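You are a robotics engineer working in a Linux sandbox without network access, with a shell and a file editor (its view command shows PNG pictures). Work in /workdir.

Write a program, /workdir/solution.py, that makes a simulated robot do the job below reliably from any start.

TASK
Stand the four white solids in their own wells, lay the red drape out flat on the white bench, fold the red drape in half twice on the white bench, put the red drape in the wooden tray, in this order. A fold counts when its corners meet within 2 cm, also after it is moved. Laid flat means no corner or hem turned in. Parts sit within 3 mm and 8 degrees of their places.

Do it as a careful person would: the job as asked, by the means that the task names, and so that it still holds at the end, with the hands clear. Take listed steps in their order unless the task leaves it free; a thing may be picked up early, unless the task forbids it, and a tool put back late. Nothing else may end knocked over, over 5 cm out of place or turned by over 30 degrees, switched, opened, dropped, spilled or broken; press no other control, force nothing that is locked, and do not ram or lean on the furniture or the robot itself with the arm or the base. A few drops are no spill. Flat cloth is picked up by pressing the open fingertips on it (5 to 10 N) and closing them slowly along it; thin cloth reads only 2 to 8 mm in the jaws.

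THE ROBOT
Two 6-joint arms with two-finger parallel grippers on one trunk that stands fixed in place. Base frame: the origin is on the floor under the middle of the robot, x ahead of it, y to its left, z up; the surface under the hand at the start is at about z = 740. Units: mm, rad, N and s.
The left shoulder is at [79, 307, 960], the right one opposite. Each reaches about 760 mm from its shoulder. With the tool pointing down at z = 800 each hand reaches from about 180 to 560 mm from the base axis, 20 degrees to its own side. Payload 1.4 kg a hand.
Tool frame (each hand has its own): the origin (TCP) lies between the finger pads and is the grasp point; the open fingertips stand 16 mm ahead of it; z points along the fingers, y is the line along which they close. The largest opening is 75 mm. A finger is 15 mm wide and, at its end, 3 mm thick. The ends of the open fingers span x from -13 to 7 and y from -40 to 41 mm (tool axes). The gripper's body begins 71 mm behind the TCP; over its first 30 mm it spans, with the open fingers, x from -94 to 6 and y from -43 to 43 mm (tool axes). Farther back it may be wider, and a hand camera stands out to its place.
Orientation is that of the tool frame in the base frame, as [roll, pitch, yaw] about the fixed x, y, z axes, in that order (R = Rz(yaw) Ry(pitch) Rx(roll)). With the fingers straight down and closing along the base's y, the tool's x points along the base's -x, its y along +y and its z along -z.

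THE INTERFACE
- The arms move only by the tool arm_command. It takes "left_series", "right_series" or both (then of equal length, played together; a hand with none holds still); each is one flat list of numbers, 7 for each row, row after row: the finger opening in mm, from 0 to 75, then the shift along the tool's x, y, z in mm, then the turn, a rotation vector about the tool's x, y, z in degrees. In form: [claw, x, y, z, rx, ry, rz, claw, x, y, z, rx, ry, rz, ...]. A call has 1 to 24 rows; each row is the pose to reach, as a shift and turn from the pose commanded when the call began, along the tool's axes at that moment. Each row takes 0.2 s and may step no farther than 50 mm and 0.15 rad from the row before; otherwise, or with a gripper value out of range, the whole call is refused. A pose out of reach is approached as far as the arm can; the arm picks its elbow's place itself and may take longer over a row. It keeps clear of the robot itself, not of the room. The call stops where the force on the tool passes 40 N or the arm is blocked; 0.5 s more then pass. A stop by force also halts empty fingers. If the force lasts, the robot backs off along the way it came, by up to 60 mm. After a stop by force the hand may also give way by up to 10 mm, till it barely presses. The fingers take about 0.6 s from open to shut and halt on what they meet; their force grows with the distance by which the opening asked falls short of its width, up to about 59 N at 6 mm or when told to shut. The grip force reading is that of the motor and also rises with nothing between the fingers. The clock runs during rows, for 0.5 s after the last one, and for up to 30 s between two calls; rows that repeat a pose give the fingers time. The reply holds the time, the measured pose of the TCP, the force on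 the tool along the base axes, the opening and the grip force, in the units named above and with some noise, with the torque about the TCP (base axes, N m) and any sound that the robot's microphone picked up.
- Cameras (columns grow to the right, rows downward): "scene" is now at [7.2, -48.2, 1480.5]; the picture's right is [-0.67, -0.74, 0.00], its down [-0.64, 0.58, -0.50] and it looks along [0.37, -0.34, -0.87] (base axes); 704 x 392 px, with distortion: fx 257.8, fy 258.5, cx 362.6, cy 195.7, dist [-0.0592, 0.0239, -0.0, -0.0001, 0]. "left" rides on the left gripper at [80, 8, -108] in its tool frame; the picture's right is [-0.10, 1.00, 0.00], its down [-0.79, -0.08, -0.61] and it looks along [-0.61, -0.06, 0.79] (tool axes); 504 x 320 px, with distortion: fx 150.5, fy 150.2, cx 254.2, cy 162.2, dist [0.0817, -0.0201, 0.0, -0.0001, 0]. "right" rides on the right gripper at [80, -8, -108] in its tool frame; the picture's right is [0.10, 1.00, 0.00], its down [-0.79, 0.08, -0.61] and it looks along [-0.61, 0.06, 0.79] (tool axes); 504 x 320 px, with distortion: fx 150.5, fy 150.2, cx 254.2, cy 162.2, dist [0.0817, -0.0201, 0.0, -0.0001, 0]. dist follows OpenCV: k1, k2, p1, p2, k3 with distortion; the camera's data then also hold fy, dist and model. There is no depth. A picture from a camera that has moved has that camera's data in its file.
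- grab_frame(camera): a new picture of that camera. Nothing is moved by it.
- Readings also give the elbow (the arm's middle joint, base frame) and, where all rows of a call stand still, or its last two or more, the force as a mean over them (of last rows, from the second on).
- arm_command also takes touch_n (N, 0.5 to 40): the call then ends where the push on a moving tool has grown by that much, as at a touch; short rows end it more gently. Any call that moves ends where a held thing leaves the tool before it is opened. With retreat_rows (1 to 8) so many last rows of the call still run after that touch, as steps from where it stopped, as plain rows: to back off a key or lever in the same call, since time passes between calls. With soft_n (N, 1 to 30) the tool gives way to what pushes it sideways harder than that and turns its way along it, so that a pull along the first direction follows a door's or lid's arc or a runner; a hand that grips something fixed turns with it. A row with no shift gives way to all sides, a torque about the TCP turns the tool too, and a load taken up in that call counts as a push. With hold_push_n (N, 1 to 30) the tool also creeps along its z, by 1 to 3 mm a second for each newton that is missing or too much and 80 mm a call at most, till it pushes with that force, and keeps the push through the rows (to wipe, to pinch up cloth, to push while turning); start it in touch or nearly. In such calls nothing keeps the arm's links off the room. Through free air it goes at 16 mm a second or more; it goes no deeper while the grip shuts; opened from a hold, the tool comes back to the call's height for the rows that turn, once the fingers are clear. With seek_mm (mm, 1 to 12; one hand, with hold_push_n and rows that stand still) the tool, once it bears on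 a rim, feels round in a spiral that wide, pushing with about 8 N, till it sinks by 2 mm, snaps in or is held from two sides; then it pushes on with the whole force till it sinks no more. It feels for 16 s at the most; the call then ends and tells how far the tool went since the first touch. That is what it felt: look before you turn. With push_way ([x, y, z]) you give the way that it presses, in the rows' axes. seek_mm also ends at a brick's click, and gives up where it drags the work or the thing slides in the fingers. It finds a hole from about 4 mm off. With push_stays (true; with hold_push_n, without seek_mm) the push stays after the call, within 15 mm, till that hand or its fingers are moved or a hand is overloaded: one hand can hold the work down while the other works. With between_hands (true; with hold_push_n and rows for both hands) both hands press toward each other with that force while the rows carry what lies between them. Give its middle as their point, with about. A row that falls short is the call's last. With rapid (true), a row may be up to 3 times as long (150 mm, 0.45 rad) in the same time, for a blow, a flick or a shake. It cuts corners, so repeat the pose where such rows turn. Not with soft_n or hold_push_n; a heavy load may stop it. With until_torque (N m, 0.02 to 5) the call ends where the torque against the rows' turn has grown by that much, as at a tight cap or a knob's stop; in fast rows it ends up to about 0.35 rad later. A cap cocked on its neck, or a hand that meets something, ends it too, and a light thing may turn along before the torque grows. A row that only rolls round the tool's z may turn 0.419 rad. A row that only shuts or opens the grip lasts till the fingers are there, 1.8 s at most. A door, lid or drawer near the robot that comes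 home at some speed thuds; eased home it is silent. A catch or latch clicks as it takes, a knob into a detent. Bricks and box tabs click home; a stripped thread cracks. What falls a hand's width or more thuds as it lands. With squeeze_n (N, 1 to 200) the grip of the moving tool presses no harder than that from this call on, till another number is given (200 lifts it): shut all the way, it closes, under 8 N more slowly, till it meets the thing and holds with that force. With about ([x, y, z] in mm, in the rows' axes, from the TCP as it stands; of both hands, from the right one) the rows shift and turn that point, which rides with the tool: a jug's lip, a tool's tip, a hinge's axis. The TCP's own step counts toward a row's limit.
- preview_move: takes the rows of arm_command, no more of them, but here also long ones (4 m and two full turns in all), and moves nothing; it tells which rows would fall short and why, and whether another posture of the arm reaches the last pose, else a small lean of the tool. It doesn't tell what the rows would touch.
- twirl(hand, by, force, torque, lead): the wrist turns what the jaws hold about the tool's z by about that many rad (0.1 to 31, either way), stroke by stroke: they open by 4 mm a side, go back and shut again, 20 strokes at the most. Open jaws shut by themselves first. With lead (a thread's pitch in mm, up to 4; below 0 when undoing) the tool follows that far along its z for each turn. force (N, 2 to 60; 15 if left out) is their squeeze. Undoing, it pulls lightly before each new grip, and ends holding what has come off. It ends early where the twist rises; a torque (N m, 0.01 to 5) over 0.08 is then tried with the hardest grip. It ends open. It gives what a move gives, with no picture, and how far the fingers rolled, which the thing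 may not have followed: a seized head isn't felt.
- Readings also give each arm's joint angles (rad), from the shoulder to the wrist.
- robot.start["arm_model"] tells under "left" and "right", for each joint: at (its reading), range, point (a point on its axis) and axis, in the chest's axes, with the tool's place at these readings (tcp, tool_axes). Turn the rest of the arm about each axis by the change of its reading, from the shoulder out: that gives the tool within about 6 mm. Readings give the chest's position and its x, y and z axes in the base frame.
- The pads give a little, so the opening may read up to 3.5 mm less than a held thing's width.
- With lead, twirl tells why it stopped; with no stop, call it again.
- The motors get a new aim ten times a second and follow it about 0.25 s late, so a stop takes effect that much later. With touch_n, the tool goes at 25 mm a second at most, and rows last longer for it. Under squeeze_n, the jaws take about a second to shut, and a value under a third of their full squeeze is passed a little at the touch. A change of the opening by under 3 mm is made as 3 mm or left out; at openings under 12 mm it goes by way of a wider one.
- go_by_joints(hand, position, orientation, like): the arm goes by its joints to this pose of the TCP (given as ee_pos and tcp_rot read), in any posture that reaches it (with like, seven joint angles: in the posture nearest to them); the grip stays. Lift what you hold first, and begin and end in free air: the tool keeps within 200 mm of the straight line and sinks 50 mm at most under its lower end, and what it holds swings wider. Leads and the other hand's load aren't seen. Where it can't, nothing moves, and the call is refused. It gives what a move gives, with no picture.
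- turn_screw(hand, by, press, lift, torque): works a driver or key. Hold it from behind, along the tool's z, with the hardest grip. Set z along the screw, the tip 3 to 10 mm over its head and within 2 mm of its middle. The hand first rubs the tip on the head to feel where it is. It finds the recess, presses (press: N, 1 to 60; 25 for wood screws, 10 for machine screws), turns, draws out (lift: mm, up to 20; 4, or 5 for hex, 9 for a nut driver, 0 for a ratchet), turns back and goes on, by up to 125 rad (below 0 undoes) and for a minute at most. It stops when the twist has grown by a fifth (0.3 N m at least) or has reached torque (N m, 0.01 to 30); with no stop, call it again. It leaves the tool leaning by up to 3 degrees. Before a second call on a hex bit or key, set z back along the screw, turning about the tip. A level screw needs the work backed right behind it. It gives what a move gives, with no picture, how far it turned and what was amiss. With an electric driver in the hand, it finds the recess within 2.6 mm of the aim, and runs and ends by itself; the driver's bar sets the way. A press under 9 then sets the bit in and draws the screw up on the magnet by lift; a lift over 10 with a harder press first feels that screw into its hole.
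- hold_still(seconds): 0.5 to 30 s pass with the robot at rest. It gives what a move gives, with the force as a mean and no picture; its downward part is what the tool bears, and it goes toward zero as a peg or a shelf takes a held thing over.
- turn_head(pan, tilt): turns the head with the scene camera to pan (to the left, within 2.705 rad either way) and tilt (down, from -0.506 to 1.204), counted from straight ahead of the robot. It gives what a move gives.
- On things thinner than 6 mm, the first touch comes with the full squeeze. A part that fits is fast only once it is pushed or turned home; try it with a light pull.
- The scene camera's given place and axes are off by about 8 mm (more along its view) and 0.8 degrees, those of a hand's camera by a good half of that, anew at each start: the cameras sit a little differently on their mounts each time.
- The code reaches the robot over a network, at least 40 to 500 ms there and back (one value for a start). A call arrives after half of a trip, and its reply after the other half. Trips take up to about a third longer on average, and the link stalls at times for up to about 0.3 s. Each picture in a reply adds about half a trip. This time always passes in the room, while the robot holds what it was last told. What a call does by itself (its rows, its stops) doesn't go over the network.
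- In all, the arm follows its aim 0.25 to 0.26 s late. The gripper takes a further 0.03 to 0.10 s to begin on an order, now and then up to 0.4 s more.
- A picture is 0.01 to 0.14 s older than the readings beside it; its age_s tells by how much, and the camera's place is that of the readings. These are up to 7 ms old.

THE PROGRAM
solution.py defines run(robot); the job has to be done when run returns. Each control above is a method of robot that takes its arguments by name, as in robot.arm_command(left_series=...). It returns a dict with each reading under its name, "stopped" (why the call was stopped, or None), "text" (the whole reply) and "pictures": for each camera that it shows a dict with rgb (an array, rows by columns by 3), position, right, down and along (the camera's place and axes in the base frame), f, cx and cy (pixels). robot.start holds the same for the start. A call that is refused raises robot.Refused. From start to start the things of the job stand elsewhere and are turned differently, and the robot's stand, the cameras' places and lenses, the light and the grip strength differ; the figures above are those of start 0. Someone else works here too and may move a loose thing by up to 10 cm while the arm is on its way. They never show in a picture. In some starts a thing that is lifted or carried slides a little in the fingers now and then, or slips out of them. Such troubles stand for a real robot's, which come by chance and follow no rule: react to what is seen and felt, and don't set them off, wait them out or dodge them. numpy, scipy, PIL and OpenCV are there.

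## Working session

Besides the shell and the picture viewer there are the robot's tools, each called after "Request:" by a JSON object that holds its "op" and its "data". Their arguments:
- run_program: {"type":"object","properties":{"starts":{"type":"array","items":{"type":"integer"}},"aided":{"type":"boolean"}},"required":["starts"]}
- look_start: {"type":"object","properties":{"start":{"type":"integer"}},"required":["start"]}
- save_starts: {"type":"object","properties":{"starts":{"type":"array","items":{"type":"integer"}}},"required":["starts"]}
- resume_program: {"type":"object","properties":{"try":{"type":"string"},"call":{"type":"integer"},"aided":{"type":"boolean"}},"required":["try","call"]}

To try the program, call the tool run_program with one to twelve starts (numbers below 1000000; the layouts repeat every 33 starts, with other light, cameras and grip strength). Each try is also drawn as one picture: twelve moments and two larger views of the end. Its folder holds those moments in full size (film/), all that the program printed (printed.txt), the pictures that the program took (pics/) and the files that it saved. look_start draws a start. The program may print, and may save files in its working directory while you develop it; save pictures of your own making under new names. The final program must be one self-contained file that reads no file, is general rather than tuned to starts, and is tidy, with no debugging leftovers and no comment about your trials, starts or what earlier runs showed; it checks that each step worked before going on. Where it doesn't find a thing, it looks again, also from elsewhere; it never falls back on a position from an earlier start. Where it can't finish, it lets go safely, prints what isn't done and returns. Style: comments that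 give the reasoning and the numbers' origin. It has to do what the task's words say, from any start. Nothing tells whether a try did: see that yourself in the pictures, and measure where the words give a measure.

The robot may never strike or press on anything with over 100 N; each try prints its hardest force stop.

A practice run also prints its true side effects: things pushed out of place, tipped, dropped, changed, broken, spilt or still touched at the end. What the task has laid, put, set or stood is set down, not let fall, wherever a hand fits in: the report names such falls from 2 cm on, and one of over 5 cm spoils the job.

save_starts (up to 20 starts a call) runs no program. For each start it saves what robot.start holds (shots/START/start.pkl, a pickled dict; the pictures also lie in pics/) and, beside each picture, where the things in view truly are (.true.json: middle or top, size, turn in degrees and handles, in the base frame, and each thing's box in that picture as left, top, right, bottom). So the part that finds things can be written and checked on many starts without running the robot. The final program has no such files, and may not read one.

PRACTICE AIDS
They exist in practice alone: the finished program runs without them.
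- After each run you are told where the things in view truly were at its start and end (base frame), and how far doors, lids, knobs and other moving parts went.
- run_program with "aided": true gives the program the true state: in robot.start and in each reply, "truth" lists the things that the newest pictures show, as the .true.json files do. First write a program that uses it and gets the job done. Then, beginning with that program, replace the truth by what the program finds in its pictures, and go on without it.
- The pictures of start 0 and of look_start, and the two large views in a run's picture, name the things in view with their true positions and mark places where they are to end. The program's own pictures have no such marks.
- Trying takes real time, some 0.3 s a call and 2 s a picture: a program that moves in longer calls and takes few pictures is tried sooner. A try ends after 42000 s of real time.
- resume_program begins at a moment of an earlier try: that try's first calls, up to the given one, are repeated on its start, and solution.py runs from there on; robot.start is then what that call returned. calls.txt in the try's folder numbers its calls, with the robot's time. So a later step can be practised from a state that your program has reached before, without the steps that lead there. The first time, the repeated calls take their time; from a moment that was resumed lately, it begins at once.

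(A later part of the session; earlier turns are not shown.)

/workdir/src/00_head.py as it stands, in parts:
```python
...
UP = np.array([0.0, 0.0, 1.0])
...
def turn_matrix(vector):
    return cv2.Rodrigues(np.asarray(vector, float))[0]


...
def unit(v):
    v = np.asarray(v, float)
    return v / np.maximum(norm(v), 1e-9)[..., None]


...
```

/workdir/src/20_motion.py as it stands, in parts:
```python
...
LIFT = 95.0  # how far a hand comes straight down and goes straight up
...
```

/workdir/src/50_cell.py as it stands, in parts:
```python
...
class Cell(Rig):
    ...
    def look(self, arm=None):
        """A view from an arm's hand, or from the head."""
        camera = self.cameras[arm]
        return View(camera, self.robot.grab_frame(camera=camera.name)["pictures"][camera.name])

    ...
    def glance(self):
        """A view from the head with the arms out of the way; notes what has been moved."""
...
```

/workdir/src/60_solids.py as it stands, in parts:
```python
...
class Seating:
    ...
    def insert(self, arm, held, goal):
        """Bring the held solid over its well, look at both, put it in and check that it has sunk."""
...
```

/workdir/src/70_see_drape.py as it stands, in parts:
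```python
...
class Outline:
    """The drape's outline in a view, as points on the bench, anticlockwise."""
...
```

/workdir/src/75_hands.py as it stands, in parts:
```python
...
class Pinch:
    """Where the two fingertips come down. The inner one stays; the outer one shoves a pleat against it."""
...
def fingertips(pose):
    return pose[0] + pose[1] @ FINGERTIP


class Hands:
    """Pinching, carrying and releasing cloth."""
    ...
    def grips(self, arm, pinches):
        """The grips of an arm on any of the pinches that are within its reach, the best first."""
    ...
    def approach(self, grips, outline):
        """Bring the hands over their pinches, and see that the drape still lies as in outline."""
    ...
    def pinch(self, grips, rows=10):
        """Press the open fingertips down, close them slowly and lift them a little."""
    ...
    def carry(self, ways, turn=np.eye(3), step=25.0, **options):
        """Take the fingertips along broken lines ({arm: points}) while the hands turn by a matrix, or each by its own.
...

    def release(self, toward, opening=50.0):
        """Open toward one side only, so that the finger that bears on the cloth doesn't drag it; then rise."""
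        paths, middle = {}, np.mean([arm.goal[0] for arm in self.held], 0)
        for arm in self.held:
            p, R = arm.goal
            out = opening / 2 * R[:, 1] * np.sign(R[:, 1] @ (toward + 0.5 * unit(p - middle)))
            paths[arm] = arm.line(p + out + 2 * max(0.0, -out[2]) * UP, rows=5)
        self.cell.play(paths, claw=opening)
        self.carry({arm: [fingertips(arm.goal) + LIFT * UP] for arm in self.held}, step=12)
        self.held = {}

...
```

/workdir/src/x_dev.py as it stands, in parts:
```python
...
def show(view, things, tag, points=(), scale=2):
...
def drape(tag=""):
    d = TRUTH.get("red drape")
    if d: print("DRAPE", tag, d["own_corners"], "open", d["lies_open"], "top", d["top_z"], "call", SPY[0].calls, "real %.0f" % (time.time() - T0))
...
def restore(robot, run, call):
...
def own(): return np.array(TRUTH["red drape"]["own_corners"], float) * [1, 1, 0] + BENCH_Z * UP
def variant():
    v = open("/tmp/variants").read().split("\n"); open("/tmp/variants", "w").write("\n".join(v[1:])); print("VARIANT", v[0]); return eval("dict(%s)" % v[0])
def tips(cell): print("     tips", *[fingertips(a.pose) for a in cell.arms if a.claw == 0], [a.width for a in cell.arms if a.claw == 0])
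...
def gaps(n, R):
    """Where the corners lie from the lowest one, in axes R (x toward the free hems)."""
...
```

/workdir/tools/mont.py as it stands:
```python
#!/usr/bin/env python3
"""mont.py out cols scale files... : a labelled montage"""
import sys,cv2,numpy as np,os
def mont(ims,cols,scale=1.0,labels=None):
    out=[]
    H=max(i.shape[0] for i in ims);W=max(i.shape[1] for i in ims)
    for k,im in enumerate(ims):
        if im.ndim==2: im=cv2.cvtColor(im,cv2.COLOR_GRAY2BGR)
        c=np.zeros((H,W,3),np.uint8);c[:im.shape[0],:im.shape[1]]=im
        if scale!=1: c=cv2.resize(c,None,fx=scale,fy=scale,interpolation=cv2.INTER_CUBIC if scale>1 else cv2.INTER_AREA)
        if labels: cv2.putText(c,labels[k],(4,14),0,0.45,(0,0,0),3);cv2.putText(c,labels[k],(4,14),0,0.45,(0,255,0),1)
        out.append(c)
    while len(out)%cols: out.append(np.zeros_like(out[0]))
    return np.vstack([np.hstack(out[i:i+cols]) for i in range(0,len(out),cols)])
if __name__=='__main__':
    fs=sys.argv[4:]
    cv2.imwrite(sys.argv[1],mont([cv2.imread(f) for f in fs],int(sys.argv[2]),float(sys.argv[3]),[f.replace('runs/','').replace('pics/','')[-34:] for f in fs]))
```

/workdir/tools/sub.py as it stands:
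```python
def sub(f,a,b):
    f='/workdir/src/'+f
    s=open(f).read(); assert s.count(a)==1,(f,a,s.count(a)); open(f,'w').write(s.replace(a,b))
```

```bash
cd /workdir && cat src/80_spread.py src/85_fold.py src/88_stow.py src/90_job.py src/x_dev.py src/x_full.py src/x_run.py
```

```text
# ------------------------------------------------------- spreading the drape

HANG = DRAPE - 28  # how much of the drape hangs from the fingertips


def is_flat(quad):
    """A corner or hem that is turned in takes 30 mm or more, since the cloth is springy."""
    return (quad.outline.area > 0.955 * DRAPE ** 2 and quad.lengths.min() > DRAPE - 18
            and quad.blunt.max() < 8 and quad.waves.max() < 10)


class Spreading:
    """The second step: from a heap to a flat square.

    Two tips of the outline are lifted, pulled apart and drawn over the bench.
    That brings out more of the true corners each time, till two neighbours are held.
    """

    def __init__(self, hands):
        self.cell, self.hands, self.site = hands.cell, hands, None
        self.last_held = []  # where the hands let go

    def run(self):
        cell, hands = self.cell, self.hands
        for _ in range(16):
            cell.glance()
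            self.site = clear_site(cell, self.site)
            outline = Outline(cell.glance())
            drape("spread"); keep(cell, site=(self.site.p, self.site.R)); show(outline.view, [], "spread", [outline.points])  # dev
            if is_flat(Quad(outline, self.site.yaw)):
                return
            try:
                grips, turn = self.choose(outline)
                self.take(grips, outline)
                self.lay(turn) if len(grips) == 2 else self.trail(*grips)
            except Failed as trouble:
                print(f"Taking the drape anew: {trouble}.")
                hands.give_up(self.site)
        raise Failed("the drape would not lie flat")

    def pairs(self, outline):
        """Pairs of tips, anticlockwise, by how likely they are to be the ends of one hem."""
        pairs = []
        for a, b in itertools.permutations(outline.tips(), 2):
            span, way = norm(b.p - a.p), unit(b.p - a.p)
            edge = outline.run(a.index, (b.index - a.index) % len(outline.points) * OUTLINE_STEP)
            bulge = np.cross(edge - a.p, way)[:, 2]
            straight = 1 / (1 + (bulge.max() / 20) ** 2 + (bulge.min() / 40) ** 2)
            merit = (a.cornerness + 0.2) * (b.cornerness + 0.2) * straight * min(span / DRAPE, 2 - span / DRAPE) ** 2
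            # The same grips would only give the same shape again.
            if self.last_held and cdist([a.p, b.p], self.last_held).min(1).max() < 70:
                merit *= 0.1 + 0.5 * a.cornerness * b.cornerness
            if span > 170 and len(edge) < 0.55 * len(outline.points):
                pairs.append((merit * self.cell.chance.uniform(0.7, 1), a, b))
        return sorted(pairs, key=first, reverse=True)

    def choose(self, outline):
        """Grips for both hands and the turn that lines them up with the site; failing that, one grip."""
        for merit, a, b in self.pairs(outline)[:12]:
            across = np.cross(UP, unit(b.p - a.p))
            ways = [(wrap(self.site.yaw + np.pi / 2 - heading(left.p - right.p)), left, right)
                    for left, right in ((a, b), (b, a))]
            for turn, *tips in sorted(ways, key=lambda way: abs(way[0])):
                grips = abs(turn) < 1.9 and self.hands.pair(*(tip_pinches(tip.p, tip.hems, across) for tip in tips))
                if abs(turn) < 1.9: print("  pair %.3f" % merit, [(t.p[:2].round().tolist(), round(float(t.cornerness), 2), is_corner(t.p)) for t in tips], bool(grips))  # dev
                if grips:
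                    return grips, turn
        for tip in sorted(outline.tips(), key=lambda tip: self.cell.chance.uniform(0, 0.5) - tip.cornerness):
            grips = self.hands.grips(self.cell.nearest_arm(tip.p), tip_pinches(tip.p, tip.hems, np.zeros(3)))
            if grips:
                return grips[:1], 0.0
        raise Failed("no part of the drape is within reach")

    def take(self, grips, outline):
        """Pinch; a hand that gets nothing tries again farther in, as a raised tip looks farther out than it is."""
        hands = self.hands
        hands.approach(grips, outline)
        hands.pinch(grips)
        for grip in grips:
            if grip.arm.width < EMPTY:
                deeper = Pinch(grip.pinch.inner + 15 * grip.pinch.way, grip.pinch.way)
                hands.pinch([Grip(grip.arm, deeper, grip.yaw, grip.lean)])

    def lay(self, turn):
        """Lift the drape clear, pull it taut and draw it outward over the bench."""
        cell, hands = self.cell, self.hands
        span = norm(fingertips(cell.left.pose) - fingertips(cell.right.pose))
        hands.carry({arm: [fingertips(arm.goal) + 120 * UP] for arm in cell.arms}, rest=0)
        hands.carry(hands.abreast(self.site, span, (0, HANG + 45)), rz(turn), step=35)
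        span = hands.stretch(560)
        start, end = -235, HANG - DRAPE / 2
        hands.carry(hands.abreast(self.site, span, (start, HANG + 20)), rest=4)
        span = min(span, DRAPE)
        hands.carry(hands.abreast(self.site, span, (start + 60, HANG - 20), (end - 10, 35), (end, 8)), step=20)
        self.last_held = [fingertips(arm.goal) for arm in cell.arms]
        hands.release(self.site.R[:, 0])

    def trail(self, grip):
        """With one hand, string the drape out across the site, where both hands get at it."""
        side, self.last_held = -SIDE[grip.arm.hand], []
        way = self.site.place(np.array([[0, -60 * side, HANG], [0, 170 * side, 20]]))
        self.hands.carry({grip.arm: [fingertips(grip.arm.goal) + 200 * UP, *way]}, step=20)
        self.hands.release(side * self.site.R[:, 1])
# --------------------------------------------------------- folding the drape

EDGE_BITE = 34.0  # from a straight edge to the inner finger
HALF = 184.0      # the length of a folded side: half the drape, less what the springy fold takes up


def fold_lengths(outline, corners, inward):
    """How far the fold lies from each of two corners that are to be covered."""
    along = corners[1] - corners[0]
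    points = outline.bare() - corners[0]
    shares, depths = points @ along / (along @ along), points @ inward
    on_fold = (abs(shares - 0.5) < 0.42) & (abs(depths - HALF - 10) < 40)
    if on_fold.sum() < 30:
        raise Failed("the fold is not to be seen")
    slope, start = siegelslopes(depths[on_fold], shares[on_fold])
    return np.array([start, start + slope])


class Folding:
    """The third step: two folds."""

    def __init__(self, hands, site):
        self.cell, self.hands, self.site = hands.cell, hands, site

    def quad(self):
        return Quad(Outline(self.cell.glance()), self.site.yaw)

    def take_hem(self, quad):
        """Pinch both ends of the far hem, or else of the near one; gives how far in from its ends."""
        for *ends, side in ((0, 3, 3), (1, 2, 1)):
            corners, inward = quad.corners[ends], -quad.out[side]
            along = unit(corners[::-1] - corners)
            grips = self.hands.pair(*(tip_pinches(p, (hem, inward), inward) for p, hem in zip(corners, along)))
            if grips:
                self.hands.take(grips, quad.outline)
                return np.array([[(grip.pinch.inner - p) @ hem, (grip.pinch.inner - p) @ inward]
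                                 for grip, p, hem in zip(grips, corners, along)])
        raise Failed("neither the far hem nor the near one is within reach")

    def first(self):
        """Hang the drape from one hem, lay its lower half toward the robot and its upper half back over that.

        Merely turned over, the held hem would stay curled back; this way it is drawn out flat.
        """
        cell, hands = self.cell, self.hands
        insets = self.take_hem(self.quad())
        print("   insets", insets.tolist()); drape("got"); tips(cell)  # dev
        between = fingertips(cell.left.goal) - fingertips(cell.right.goal)
        turn = rz(wrap(self.site.yaw + np.pi / 2 - heading(between)))
        hands.carry(hands.abreast(self.site, norm(between), (0, 200), (20, HANG + 30)), turn, step=20)
        span = hands.stretch(DRAPE + 10)
        hands.carry(hands.abreast(self.site, span, (115, HANG + 20)), step=20, rest=6)
        # A little more than half is laid, so that the head sees past the hands.
        hands.carry(hands.abreast(self.site, span, (70, HANG - 15), (-150, HANG - 245)), step=16)
        outline = Outline(cell.look())
        show(outline.view, [], "mid"); drape("mid")  # dev
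        lower = np.array([outline.corner_near(self.site.place(np.array([85, side * DRAPE / 2, 0])), 80)
                          for side in (1, -1)])
        hem = self.site.at(at_height(lower.mean(0), BENCH_Z), rz(heading(lower[0] - lower[1]) - np.pi / 2))
        # Pinching pushes some 9 mm of the cloth in under the inner finger.
        depths, aside = insets[:, 1] - 9, (insets[1, 0] - insets[0, 0]) / 2

        def ways(*stations):
            return {arm: [hem.place(np.array([-depth - short, aside + side * span / 2, z])) for short, z in stations]
                    for arm, depth, side in zip(cell.arms, depths, (1, -1))}

        hands.carry(ways((150, 160), (35, 55), (16, 18)), hem.R @ self.site.R.T, step=16)
        cell.settle(cell.arms)
        o = Outline(cell.look()); show(o.view, [], "over"); print("FOLD1 lower", lower[:, :2].tolist(), "span %.1f" % span, "lengths", fold_lengths(o, lower, -hem.R[:, 0])); drape("over"); tips(cell)  # dev
        hands.carry(ways((0, 14)), step=5)
        o = Outline(cell.look()); print("FOLD1 end", fold_lengths(o, lower, -hem.R[:, 0])); drape("end"); tips(cell)  # dev
        hands.release(hem.R[:, 0])
        quad = self.quad()
        show(quad.outline.view, [], "once"); drape("once"); gaps(1, hem.R); keep(cell, site=(self.site.p, self.site.R))  # dev
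        if abs(quad.lengths - [HALF, DRAPE, HALF, DRAPE]).max() > 30:
            raise Failed("the corners of the first fold do not meet")

    def turn_over_plans(self, quad):
        """Ways to turn one half over, each with its merit, grip, side, and how far the drape is drawn aside first."""
        hands, balls = self.hands, hand_balls(SPAN)
        for (side, corner), arm in itertools.product(((0, 0), (2, 3)), self.cell.arms):
            inward = -quad.out[side]
            # Gripped a little off the middle, toward the corners that count, both ends of the edge follow.
            edge = quad.middles[side] + 10 * unit(quad.corners[corner] - quad.middles[side])
            for grip in hands.grips(arm, [Pinch(edge + EDGE_BITE * inward, inward)])[:1]:
                for draw in (0, 30, 60, 90, 120):
                    end = edge + (DRAPE - EDGE_BITE - draw) * inward + 22 * UP
                    tilt, joints, lack = give_way({arm: (end, self.forward_tilt(inward) @ grip.R)}, np.zeros(3))
                    p, R = arm.tool(joints[arm.hand])
                    gap = min((thing.gap(p + balls[:, :3] @ R.T) - balls[:, 3]).min() for thing in hands.obstacles())
                    if gap > 15 and lack < 0.05:
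                        yield grip.merit - norm(tilt) - draw / 600, grip, side, draw
                        break

    @staticmethod
    def forward_tilt(inward):
        """With the hand 50 degrees ahead of its fingertips, the held edge springs forward when let go."""
        return turn_matrix(np.radians(50) * np.cross(UP, inward))

    def second(self):
        """Turn one half over onto the other with one hand; hung up, the two layers would fan out."""
        cell, hands, quad = self.cell, self.hands, self.quad()
        plans = list(self.turn_over_plans(quad))
        print("   plans", [("%.2f" % m, g.arm.hand, s, d) for m, g, s, d in plans])  # dev
        if not plans:
            raise Failed("neither hand can make the second fold")
        _, grip, side, draw = max(plans, key=first)
        arm, inward = grip.arm, grip.pinch.way
        held, lower = (quad.corners[[0, 1]], quad.corners[[3, 2]])[::1 if side == 0 else -1]
        inset = (grip.pinch.inner - held[0]) @ unit(held[1] - held[0])
        hands.take([grip], quad.outline)
        drape("got2"); tips(cell)  # dev
        if draw:
            hands.carry({arm: [grip.pinch.inner - x * inward + 60 * UP for x in (0, draw)]}, step=16)
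            outline = Outline(cell.look())
            lower = np.array([outline.corner_near(p - (draw + 10) * inward, 45) for p in lower])
        along = unit(lower[1] - lower[0])
        onward = unit(inward - inward @ along * along)
        end = at_height(lower[0] + inset * along - (EDGE_BITE - 14) * onward, BENCH_Z)

        def ways(*stations):
            return {arm: [end - short * onward + z * UP for short, z in stations]}

        turn = rz(wrap(heading(onward) - heading(inward))) @ self.forward_tilt(inward)
        hands.carry(ways((305, 60), (205, 150), (140, 150)), turn, step=16)
        show(cell.look(), [], "top"); drape("top")  # dev
        hands.carry(ways((45, 75), (16, 28)), step=12)
        cell.settle([arm])
        o = Outline(cell.look()); show(o.view, [], "over2"); print("FOLD2 lower", lower[:, :2].tolist(), "lengths", fold_lengths(o, lower, -onward)); drape("over2"); tips(cell)  # dev
        hands.carry(ways((0, 22)), step=5)
        o = Outline(cell.look()); print("FOLD2 end", fold_lengths(o, lower, -onward)); drape("end2"); tips(cell)  # dev
        hands.release(UP, SPAN)
        quad = self.quad()
        show(quad.outline.view, [], "twice"); drape("twice"); gaps(2, np.array([onward, -along, UP]).T); keep(cell, site=(self.site.p, self.site.R))  # dev
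        if abs(quad.lengths - 200).max() > 30:
            raise Failed("the corners of the second fold do not meet")
        return -onward
# --------------------------------------------------------- stowing the drape

OVER_RIM = 65.0  # held so high, the drooping ends of the packet's edge clear the tray's 28 mm rim


class Stowing:
    """The last step: the packet is drawn over the tray's rim by a folded edge; hung up, it would collapse."""

    def __init__(self, hands, spine):
        self.cell, self.hands, self.spine = hands.cell, hands, spine

    def way(self, grip, tray):
        """The best way for a grip into the tray: its cost, the fingertips' points and the turn."""
        ways, start, out = [], grip.pinch.inner, -grip.pinch.way
        for axis in (level(tray.yaw + k * np.pi / 2) for k in range(4)):
            end, turn = at_height(tray.p + 72 * axis, BENCH_Z), wrap(heading(axis) - heading(out))
            # The packet trails the hand, so the way bends early and ends along the tray's axis.
            bend = end - 0.55 * norm(end - start) * axis
            points = [(1 - t) ** 2 * start + 2 * t * (1 - t) * bend + t ** 2 * end for t in np.linspace(0, 1, 13)]
            strain = max(0.15 - grip.arm.leeway(points[i] + 30 * UP, rz(turn * i / 12) @ tool_turn(grip.yaw, lean))
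                         for i, lean in ((9, 0.0), (12, 0.0)))
            ways.append((abs(turn) + norm(bend - start) / 100 - 0.0045 * norm(end - start) + 10 * max(0, strain),
                         points, turn))
        return min(ways, key=first)

    def run(self):
        cell, hands = self.cell, self.hands
        for _ in range(4):
            view = cell.glance()
            quad = Quad(Outline(view), heading(self.spine))
            beyond = abs((quad.corners - cell.tray.p) @ cell.tray.R)[:, :2].max()
            show(view, [cell.tray], "stow"); drape("stow"); gaps(3, rz(heading(-self.spine))); print("   beyond %.0f" % beyond); keep(cell)  # dev
            if beyond < 132:
                return
            grips = [grip for side in range(4) for arm in cell.arms for grip in hands.grips(
                arm, [Pinch(quad.middles[side] - EDGE_BITE * quad.out[side], -quad.out[side], 0.3 * (side == 3))])[:1]]

            def best(tray):
                return min(((self.way(grip, tray)[0] - grip.merit, grip) for grip in grips), key=first)

            def suits(tray):
                return sample(view.open, view.project(tray.place(0.9 * tray.corners))).all() and best(tray)[0] < 0.8

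            goal = grips and nearest_place(cell, cell.tray, 330, suits)
            if not goal:
                raise Failed("no hand can draw the drape into the tray")
            if goal is not cell.tray and beyond > 200:
                cell.shift(cell.tray, goal)
            cost, grip = best(cell.tray)
            hands.take([grip], quad.outline)
            cell.refind(cell.tray, cell.look())
            _, points, turn = self.way(grip, cell.tray)
            print("   stow %.2f" % cost, grip.arm.hand, "turn %.0f" % np.degrees(turn), "by spine %.1f" % (-grip.pinch.way @ self.spine))  # dev
            heights = [min(OVER_RIM, 18 + norm(p - points[-1])) for p in points]
            hands.carry({grip.arm: [p + z * UP for p, z in zip(points, heights)]}, rz(turn), step=14)
            cell.settle([grip.arm])
            hands.release(-rz(turn) @ grip.pinch.way, 42)
            self.spine = rz(turn) @ self.spine
        raise Failed("the drape would not lie within the tray")
# -------------------------------------------------------------------- the job

class Job:
    """The steps in their order, each begun again when it goes wrong."""

    def __init__(self, robot):
        self.cell = Cell(robot)
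        self.hands = Hands(self.cell)
        self.spreading = Spreading(self.hands)
        self.done = 0

    def persist(self, step):
        """Run a step, and again as long as it fails before it has disturbed the drape."""
        for _ in range(3):
            try:
                return step()
            except Moved as trouble:
                print(f"Looking again: {trouble}.")
                self.hands.give_up(self.spreading.site)
        raise Failed("the drape could not be gripped")

    def drape(self):
        for _ in range(2):
            self.done = 1
            self.spreading.run()
            try:
                self.done, folding = 2, Folding(self.hands, self.spreading.site)
                self.persist(folding.first)
                stowing = Stowing(self.hands, self.persist(folding.second))
                self.done = 3
                self.persist(stowing.run)
                self.done = 4
                return
            except Failed as trouble:
                print(f"Laying the drape out again: {trouble}.")
                self.hands.give_up(self.spreading.site)
        raise Failed("the drape did not come out right in any attempt")

    def tidy(self):
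        """Slide the tray and the holder back to where they stood."""
        cell = self.cell
        for thing in (cell.tray, cell.holder):
            if thing.name in cell.homes:
                cell.glance()
                if norm(thing.p - cell.homes[thing.name].p) > 30:
                    cell.shift(thing, cell.homes[thing.name])

    def run(self):
        self.cell.survey()
        Seating(self.cell).run()
        print("SEATED call", SPY[0].calls, "real %.0f" % (time.time() - T0)); keep(self.cell)  # dev
        self.drape()
        self.tidy()
import os, pickle, time, traceback
np.set_printoptions(precision=1, suppress=True, linewidth=170)
T0 = time.time()
_log = open("log.txt", "w")
_texts = open("texts.txt", "w")
def print(*a):
    _log.write(" ".join(map(str, a)).replace(".0,", ",").replace(".0]", "]") + "\n"); _log.flush()
TRUTH, SPY = {}, []
START = int(os.getcwd().split("start")[-1].split("_")[0]) if "start" in os.getcwd() else -1
def show(view, things, tag, points=(), scale=2):
    im = cv2.resize(np.clip(view.colour[..., ::-1] * 215, 0, 255).astype(np.uint8), None, fx=scale, fy=scale, interpolation=cv2.INTER_CUBIC)
    sets = [t.place(t.edges(view.p)[0]) for t in things if t] + [np.reshape(p, (-1, 3)) for p in points]
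    for P, col in zip(sets, itertools.cycle([(0, 255, 0), (255, 0, 0), (0, 255, 255), (255, 0, 255), (255, 255, 0)])):
        for u in view.project(P):
            if abs(u).max() < 5000: cv2.circle(im, tuple(int(round(16 * ((x + .5) * scale - .5))) for x in u), 16 if len(P) > 8 else 40, col, -1, cv2.LINE_AA, 4)
    name = "dbg_%03d_%s" % (SPY[0].calls, tag); cv2.imwrite(name + ".jpg", im)
    v = copy.copy(view); v.evidence = {}; v.colour = v.colour.astype(np.float16); v.grey = None
    pickle.dump(dict(view={k: x for k, x in v.__dict__.items() if k != "camera"}, things=[(t.name, t.p, t.R) for t in things if t], points=points, truth=dict(TRUTH)), open(name + ".pkl", "wb"))
def miss(solid):
    t = next((t for n, t in TRUTH.items() if n.endswith(solid.name) and "centre" in t), None)
    return t and "vs truth %s tilt %.0f/%d" % (solid.p - t["centre"], np.degrees(np.arccos(min(1, solid.R[2, 2]))), t["tilt"])
class Spy:
    """Counts calls and keeps the truth."""
    def __init__(self, robot):
        self._r = robot; self.start = robot.start; self.Refused = robot.Refused; self.calls = 0; self.truth = TRUTH; SPY.append(self); self._see(robot.start)
    def _see(self, r):
        self.truth.update({t["name"]: t for t in r.get("truth") or []})
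    def __getattr__(self, name):
        f = getattr(self._r, name)
        def call(**kw):
            self.calls += 1; r = f(**kw); self._see(r)
            _texts.write("%d %s %r\n" % (self.calls, name, {k: v for k, v in r.items() if k in ("text", "stopped")})); _texts.flush()
            return r
        return call
def run(robot):
    try: main(Spy(robot))
    except Exception: print(traceback.format_exc())
    print("real %.0f" % (time.time() - T0))
def drape(tag=""):
    d = TRUTH.get("red drape")
    if d: print("DRAPE", tag, d["own_corners"], "open", d["lies_open"], "top", d["top_z"], "call", SPY[0].calls, "real %.0f" % (time.time() - T0))
def keep(cell, **more):
    g = cell.first_glance, cell.robot, cell.reply; cell.first_glance = cell.robot = cell.reply = None
    def plain(o):
        if isinstance(o, (Arm, Camera, Prism)): return {k: v for k, v in o.__dict__.items() if k != "arm"}
    pickle.dump(dict(arms=[plain(a) for a in cell.arms], cams=[plain(c) for c in cell.cameras.values()], things={k: plain(getattr(cell, k)) for k in ("holder", "tray", "board", "bench")},
                     solids={k: (s.p, s.R) for k, s in cell.solids.items()}, seated=cell.seated, homes={k: (s.p, s.R) for k, s in cell.homes.items()}, more=more), open("keep_%03d.pkl" % SPY[0].calls, "wb"))
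    cell.first_glance, cell.robot, cell.reply = g
def restore(robot, run, call):
    d = pickle.load(open("/workdir/runs/%s/keep_%03d.pkl" % (run, call), "rb")); robot.calls = call
    robot.start = dict(pickle.load(open("/workdir/shots/0/start.pkl", "rb")), **{k: v for k, v in robot.start.items() if k != "pictures"})
    c = Cell(robot)
    for o, s in zip(c.arms + list(c.cameras.values()), d["arms"] + d["cams"]): o.__dict__.update(s)
    for k, s in d["things"].items(): o = copy.copy(HOLDER); o.__dict__.update(s); setattr(c, k, o)
    shapes = {s.name: s for s in SOLIDS + [HOLDER, TRAY]}
    c.solids = {k: shapes[k].at(*v) for k, v in d["solids"].items()}; c.homes = {k: shapes[k].at(*v) for k, v in d["homes"].items()}; c.seated = d["seated"]
    return c, d["more"]
def own(): return np.array(TRUTH["red drape"]["own_corners"], float) * [1, 1, 0] + BENCH_Z * UP
def variant():
    v = open("/tmp/variants").read().split("\n"); open("/tmp/variants", "w").write("\n".join(v[1:])); print("VARIANT", v[0]); return eval("dict(%s)" % v[0])
def tips(cell): print("     tips", *[fingertips(a.pose) for a in cell.arms if a.claw == 0], [a.width for a in cell.arms if a.claw == 0])
def is_corner(p): return "red drape" in TRUTH and "".join(str(i) for i, d in enumerate(norm(own() - p)) if d < 25)
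def gaps(n, R):
    """Where the corners lie from the lowest one, in axes R (x toward the free hems)."""
    if "red drape" not in TRUTH: return
    o = np.array(TRUTH["red drape"]["own_corners"], float) @ R
    if n == 1:
        o = o[np.argsort(-o[:, 1])]; pairs = [p[np.argsort(p[:, 2])] for p in (o[:2], o[2:])]
        print("GAPS1", *[(p[1] - p[0]).round() for p in pairs], "worst %.0f" % max(norm(p[1] - p[0]) for p in pairs))
    else:
        o = o[np.argsort(o[:, 2])]; print("GAPS%d" % n, *(o[1:] - o[0]).round(), "worst %.0f xy %.0f" % (cdist(o, o).max(), cdist(o[:, :2], o[:, :2]).max()))


def main(robot):
    job = Job(robot)
    try: job.run()
    finally: print("DONE", job.done, "calls", robot.calls)


def main(robot):
    c, more = restore(robot, "031_start13", 188); h = Hands(c); L, R = c.arms; arm = L
    c.look(); o = own(); inward = unit(o[1] - o[2]); back = np.cross(UP, inward)
    inner = o[2] + 97 * back + 34 * inward
    g = h.grips(arm, [Pinch(inner, inward)])[0]
    h.approach([g], Outline(c.look())); h.pinch([g])
    axis = np.cross(UP, inward)
    def go(x, z, tilt=0): h.carry({arm: [inner + x * inward + z * UP]}, turn_matrix(np.radians(tilt) * axis), step=12)
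    def see(t): show(c.look(), [], t)
    for name, z0, x0, z, tilt in (("a", 45, 20, 50, 60), ("b", 30, 40, 30, 50), ("c", 70, 40, 90, 70)):
        go(x0, z0, tilt); see(name + "0"); show(c.look(arm), [], name + "0h"); go(100, z); see(name + "1"); go(200, z); see(name + "2"); go(300, min(z, 60)); go(335, 25, 50 - tilt); see(name + "3"); drape(name)
        if name == "c": break
        go(170, 130); go(0, 40, -50); go(-15, 12)
    h.release(UP, SPAN); show(c.glance(), [], "B"); drape("B")
```

```bash
cd /workdir && cat tools/sub.py tools/dm.py tools/b.sh && cat > /tmp/e.py <<'EOF'
import sys; sys.path.insert(0,'tools')
from sub import sub
sub('75_hands.py','''    def release(self, toward, opening=50.0):
        """Open toward one side only, so that the finger that bears on the cloth doesn't drag it; then rise."""''','''    def release(self, toward, opening=50.0, away=0.0):
        """Open toward one side only, so that the finger that bears on the cloth doesn't drag it; go away and rise."""''')
sub('75_hands.py','''[fingertips(arm.goal) + LIFT * UP] for arm in self.held}, step=12)''','''[fingertips(arm.goal) + away + z * UP for z in (0, LIFT)] for arm in self.held}, step=12)''')
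EOF
python3 /tmp/e.py
cat > src/x_run.py <<'EOF'


def main(robot):
    v = variant()
    c, more = restore(robot, "031_start13", 188); h = Hands(c); L, R = c.arms; arm = L
    c.look(); o = own(); inward = unit(o[1] - o[2]); back = np.cross(UP, inward)
    drape("before"); gaps(1, np.eye(3))
    inner = o[2] + v.get("at", 92) * back + v.get("bite", 34) * inward
    g = h.grips(arm, [Pinch(inner, inward)])[0]
    h.approach([g], Outline(c.look())); h.pinch([g])
    axis = np.cross(UP, inward)
    def go(x, z, tilt=0, step=12): h.carry({arm: [inner + x * inward + z * UP]}, turn_matrix(np.radians(tilt) * axis), step=step)
    def see(t): show(c.look(), [], t); drape(t); tips(c)
    see("got")
    go(v["x0"], v["z0"], v["tilt"]); see("a0"); go(200, v["z"]); go(300, min(v["z"], 50)); go(v.get("end", 340), 20); see("a3"); show(c.look(arm), [], "a3h")
    h.release(UP, v["open"], v["away"] * inward + v.get("up", 0) * UP); show(c.glance(), [], "B"); drape("B"); gaps(2, np.array([inward, back, UP]).T)
EOF
tools/b.sh x_dev.py x_run.py
cat > /tmp/variants <<'EOF'
x0=20, z0=45, z=50, tilt=60, open=24, away=50
x0=40, z0=30, z=35, tilt=45, open=24, away=50
x0=30, z0=60, z=80, tilt=35, open=24, away=60
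EOF
```

```text
def sub(f,a,b):
    f='/workdir/src/'+f
    s=open(f).read(); assert s.count(a)==1,(f,a,s.count(a)); open(f,'w').write(s.replace(a,b))
#!/usr/bin/env python3
"""dm.py cols scale files: montage of dbg jpgs, hand views cut round the fingers, scene views round the red"""
import sys,cv2,numpy as np
from mont import mont
ims=[]
for f in sys.argv[3:]:
    im=cv2.imread(f)
    if im.shape[1]<1100: ims.append(im[60:460,254:754]); continue
    i=im.astype(int); m=cv2.morphologyEx(np.uint8(i[...,2]-2*i[...,1]+i[...,0]>45),cv2.MORPH_OPEN,np.ones((7,7)))
    ys,xs=np.nonzero(m); cx,cy=((xs.min()+xs.max())//2,(ys.min()+ys.max())//2) if len(xs) else (700,400)
    cx=np.clip(cx,250,im.shape[1]-250); cy=np.clip(cy,200,im.shape[0]-200); ims.append(im[cy-200:cy+200,cx-250:cx+250])
cv2.imwrite('/workdir/v/a.png',mont(ims,int(sys.argv[1]),float(sys.argv[2]),[f.split('start')[-1].replace('dbg_','')[:-4] for f in sys.argv[3:]]))
#!/bin/bash
# b.sh [extra files]: concatenates src/NN_*.py and the extras into solution.py
cd /workdir; python3 - "$@" <<'P'
import sys,glob
fs=sorted(glob.glob('src/[0-9]*.py'))+['src/'+a for a in sys.argv[1:]]
s='\n\n\n'.join(open(f).read().strip('\n') for f in fs)+'\n'
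if len(sys.argv)==1: s=''.join(l for l in s.splitlines(True) if not l.rstrip().endswith('# dev'))
compile(s,'solution.py','exec');open('solution.py','w').write(s);print(len(s.splitlines()),'lines')
P
date
2551 lines
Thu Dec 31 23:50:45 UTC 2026
```

Request:
{"op": "resume_program", "data": {"try": "031_start13", "call": 188, "aided": true}}

```text
start 13: the program ran to its end; ended at 462 s after 25 calls; force stops 0; side effects: drape tray was pushed out of place; picture: runs/051_start13/film.png
truly, at the start (base frame, mm): wooden holder middle [520.0, 469.0, 752.0], turned -16.0 degrees; white cube middle [220.0, 420.0, 770.0], turned -90.0 degrees; white cylinder middle [300.0, 421.0, 783.0], turned -90.0 degrees; white six-sided prism middle [321.0, 556.0, 776.0], turned -94.0 degrees; white ball middle [219.0, 504.0, 774.0], turned -90.0 degrees; red drape middle [450.0, 168.0, 758.0], its own corners [[489.0, 214.0, 741.0], [359.0, 281.0, 741.0], [456.0, 122.0, 743.0], [552.0, 99.0, 741.0]], 24% lying open; drape tray top [337.0, -213.0, 745.0], turned -81.0 degrees; parts board middle [259.0, 462.0, 747.0], turned -90.0 degrees; wooden tray middle [337.0, -213.0, 754.0], turned -81.0 degrees
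truly, at the end (base frame, mm): wooden holder middle [520.0, 469.0, 752.0], turned -16.0 degrees; white cube middle [220.0, 420.0, 770.0], turned -90.0 degrees; white cylinder middle [301.0, 474.0, 783.0], turned -96.0 degrees; white six-sided prism middle [321.0, 557.0, 776.0], turned -94.0 degrees; white ball middle [219.0, 504.0, 774.0], turned -90.0 degrees; red drape middle [399.0, 234.0, 743.0], its own corners [[483.0, 315.0, 742.0], [489.0, 321.0, 741.0], [492.0, 329.0, 758.0], [482.0, 329.0, 745.0]], 26% lying open; white bench top [496.0, 140.0, 740.0], turned 90.0 degrees; drape tray top [339.0, -268.0, 745.0], turned -81.0 degrees; parts board middle [259.0, 462.0, 747.0], turned -90.0 degrees
```

Request:
{"op": "resume_program", "data": {"try": "031_start13", "call": 188, "aided": true}}

```text
start 13: the program ran to its end; ended at 461 s after 25 calls; force stops 0; side effects: drape tray was pushed out of place; picture: runs/052_start13/film.png
truly, at the start (base frame, mm): wooden holder middle [520.0, 469.0, 752.0], turned -16.0 degrees; white cube middle [220.0, 420.0, 770.0], turned -90.0 degrees; white cylinder middle [300.0, 421.0, 783.0], turned -90.0 degrees; white six-sided prism middle [321.0, 556.0, 776.0], turned -94.0 degrees; white ball middle [219.0, 504.0, 774.0], turned -90.0 degrees; red drape middle [450.0, 168.0, 758.0], its own corners [[489.0, 214.0, 741.0], [359.0, 281.0, 741.0], [456.0, 122.0, 743.0], [552.0, 99.0, 741.0]], 24% lying open; drape tray top [337.0, -213.0, 745.0], turned -81.0 degrees; parts board middle [259.0, 462.0, 747.0], turned -90.0 degrees; wooden tray middle [337.0, -213.0, 754.0], turned -81.0 degrees
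truly, at the end (base frame, mm): wooden holder middle [520.0, 469.0, 752.0], turned -16.0 degrees; white cube middle [220.0, 420.0, 770.0], turned -90.0 degrees; white cylinder middle [300.0, 421.0, 783.0], turned -90.0 degrees; white six-sided prism middle [321.0, 556.0, 776.0], turned -94.0 degrees; white ball middle [219.0, 504.0, 774.0], turned -90.0 degrees; red drape middle [400.0, 234.0, 743.0], its own corners [[481.0, 316.0, 747.0], [489.0, 322.0, 741.0], [490.0, 275.0, 745.0], [481.0, 294.0, 762.0]], 24% lying open; white bench top [496.0, 140.0, 740.0], turned 90.0 degrees; drape tray top [339.0, -268.0, 745.0], turned -81.0 degrees; parts board middle [259.0, 462.0, 747.0], turned -90.0 degrees
```

Request:
{"op": "resume_program", "data": {"try": "031_start13", "call": 188, "aided": true}}

```text
start 13: the program ran to its end; ended at 461 s after 25 calls; force stops 0; side effects: drape tray was pushed out of place; picture: runs/053_start13/film.png
truly, at the start (base frame, mm): wooden holder middle [520.0, 469.0, 752.0], turned -16.0 degrees; white cube middle [220.0, 420.0, 770.0], turned -90.0 degrees; white cylinder middle [300.0, 421.0, 783.0], turned -90.0 degrees; white six-sided prism middle [321.0, 556.0, 776.0], turned -94.0 degrees; white ball middle [219.0, 504.0, 774.0], turned -90.0 degrees; red drape middle [450.0, 168.0, 758.0], its own corners [[489.0, 214.0, 741.0], [359.0, 281.0, 741.0], [456.0, 122.0, 743.0], [552.0, 99.0, 741.0]], 24% lying open; drape tray top [337.0, -213.0, 745.0], turned -81.0 degrees; parts board middle [259.0, 462.0, 747.0], turned -90.0 degrees; wooden tray middle [337.0, -213.0, 754.0], turned -81.0 degrees
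truly, at the end (base frame, mm): wooden holder middle [520.0, 469.0, 752.0], turned -16.0 degrees; white cube middle [220.0, 420.0, 770.0], turned -90.0 degrees; white cylinder middle [300.0, 421.0, 783.0], turned -90.0 degrees; white six-sided prism middle [321.0, 556.0, 776.0], turned -94.0 degrees; white ball middle [219.0, 504.0, 774.0], turned -90.0 degrees; red drape middle [398.0, 231.0, 743.0], its own corners [[482.0, 315.0, 746.0], [489.0, 320.0, 741.0], [487.0, 274.0, 745.0], [477.0, 292.0, 763.0]], 23% lying open; white bench top [496.0, 140.0, 740.0], turned 90.0 degrees; drape tray top [339.0, -268.0, 745.0], turned -81.0 degrees; parts board middle [259.0, 462.0, 747.0], turned -90.0 degrees
```

```bash
cd /workdir && for d in $(ls -d runs/* | tail -3); do echo $d; cat $d/log.txt; done
```

```text
runs/051_start13
VARIANT x0=20, z0=45, z=50, tilt=60, open=24, away=50
DRAPE before [[477, 321, 747], [489, 327, 741], [502, -63, 741], [489, -53, 750]] open 0.5 top 755.0 call 189 real 1
GAPS1 [-12.  -6.   6.] [-13.  10.   9.] worst 19
   agreement 0.99 left [408.9 -32.1] [ 2. 10.] 0.42
   pressed left [ 0.2  1.1 -1.7] [ 3.4 -3.2 11.1]
   shut left [ 0.2 -6.  -1. ] [ 5.6 -7.1  4.3]
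   widths [5.1] call 201
DRAPE got [[475, 314, 747], [488, 320, 741], [485, -67, 741], [482, -55, 757]] open 0.48 top 776.0 call 202 real 30
     tips [408.9 -31.7 758.8] [5.1]
DRAPE a0 [[475, 314, 747], [488, 320, 741], [488, -39, 792], [485, -13, 794]] open 0.45 top 806.0 call 204 real 44
     tips [406.5  -9.7 780.3] [4.8]
DRAPE a3 [[477, 315, 749], [488, 321, 741], [483, 281, 769], [479, 307, 771]] open 0.24 top 779.0 call 208 real 83
     tips [396.8 308.3 761.4] [4.8]
   refind holder 0.88 vs truth [-2.3  5.   2.5] tilt 0/0
   refind tray 0.90 vs truth [ 0.1 -0.1  2.4] tilt 0/0
DRAPE B [[483, 315, 742], [489, 321, 741], [492, 329, 758], [482, 329, 745]] open 0.26 top 758.0 call 213 real 104
GAPS2 [-6.  6.  1.] [8. 7. 4.] [ 8. -3. 17.] worst 23 xy 17
real 104
runs/052_start13
VARIANT x0=40, z0=30, z=35, tilt=45, open=24, away=50
DRAPE before [[477, 321, 747], [489, 327, 741], [502, -63, 741], [489, -53, 750]] open 0.5 top 755.0 call 189 real 1
GAPS1 [-12.  -6.   6.] [-13.  10.   9.] worst 19
   agreement 0.98 left [408.9 -32.1] [ 2. 10.] 0.42
   pressed left [ 0.8  0.7 -1.4] [-0.5  1.5  9.1]
   shut left [ 1.3 -4.8 -0.9] [ 5.5 -6.8  3.7]
   widths [4.4] call 201
DRAPE got [[475, 315, 747], [488, 322, 741], [488, -66, 741], [482, -55, 752]] open 0.48 top 780.0 call 202 real 30
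     tips [412.5 -33.5 762.2] [4.4]
DRAPE a0 [[475, 315, 747], [488, 322, 741], [466, -40, 761], [470, -24, 783]] open 0.44 top 804.0 call 204 real 43
     tips [409.   10.1 770.7] [4.4]
DRAPE a3 [[476, 317, 747], [488, 322, 741], [478, 272, 757], [477, 294, 776]] open 0.24 top 782.0 call 208 real 78
     tips [400.  311.5 762. ] [4.4]
   refind holder 0.88 vs truth [-2.3  5.   2.5] tilt 0/0
   refind tray 0.90 vs truth [ 0.  -0.1  2.4] tilt 0/0
DRAPE B [[481, 316, 747], [489, 322, 741], [490, 275, 745], [481, 294, 762]] open 0.24 top 772.0 call 213 real 91
GAPS2 [-47.   1.   4.] [-6.  8.  6.] [-28.   9.  21.] worst 47 xy 47
real 91
runs/053_start13
VARIANT x0=30, z0=60, z=80, tilt=35, open=24, away=60
DRAPE before [[477, 321, 747], [489, 327, 741], [502, -63, 741], [489, -53, 750]] open 0.5 top 755.0 call 189 real 1
GAPS1 [-12.  -6.   6.] [-13.  10.   9.] worst 19
   agreement 0.99 left [408.9 -32.1] [ 2. 10.] 0.42
   pressed left [ 0.2  1.1 -1.7] [ 3.4 -3.2 11.1]
   shut left [ 0.2 -6.  -1. ] [ 5.6 -7.1  4.3]
   widths [5.1] call 201
DRAPE got [[475, 314, 747], [488, 320, 741], [485, -67, 741], [482, -55, 757]] open 0.48 top 776.0 call 202 real 26
     tips [408.9 -31.7 758.8] [5.1]
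DRAPE a0 [[475, 314, 747], [488, 320, 741], [485, -33, 790], [486, -13, 805]] open 0.44 top 821.0 call 204 real 35
     tips [408.8   1.5 797.9] [4.8]
DRAPE a3 [[478, 316, 747], [488, 321, 741], [479, 276, 753], [476, 297, 770]] open 0.23 top 784.0 call 208 real 64
     tips [395.8 309.2 758.9] [4.8]
   refind holder 0.88 vs truth [-2.3  5.   2.5] tilt 0/0
   refind tray 0.90 vs truth [ 0.  -0.1  2.4] tilt 0/0
DRAPE B [[482, 315, 746], [489, 320, 741], [487, 274, 745], [477, 292, 763]] open 0.23 top 770.0 call 213 real 78
GAPS2 [-46.   4.   4.] [-5.  7.  5.] [-28.  13.  22.] worst 46 xy 46
real 78
```

```bash
cd /workdir && python3 tools/dm.py 4 0.95 runs/05[123]*/dbg_*_a0.jpg runs/05[123]*/dbg_*_a3.jpg runs/05[123]*/dbg_*_a3h.jpg runs/05[123]*/dbg_*_B.jpg; python3 tools/dm.py 3 1.0 runs/05[123]*/dbg_*_a0.jpg runs/05[123]*/dbg_*_a3.jpg runs/05[123]*/dbg_*_a3h.jpg runs/05[123]*/dbg_*_B.jpg
```

```text
(no output)
```

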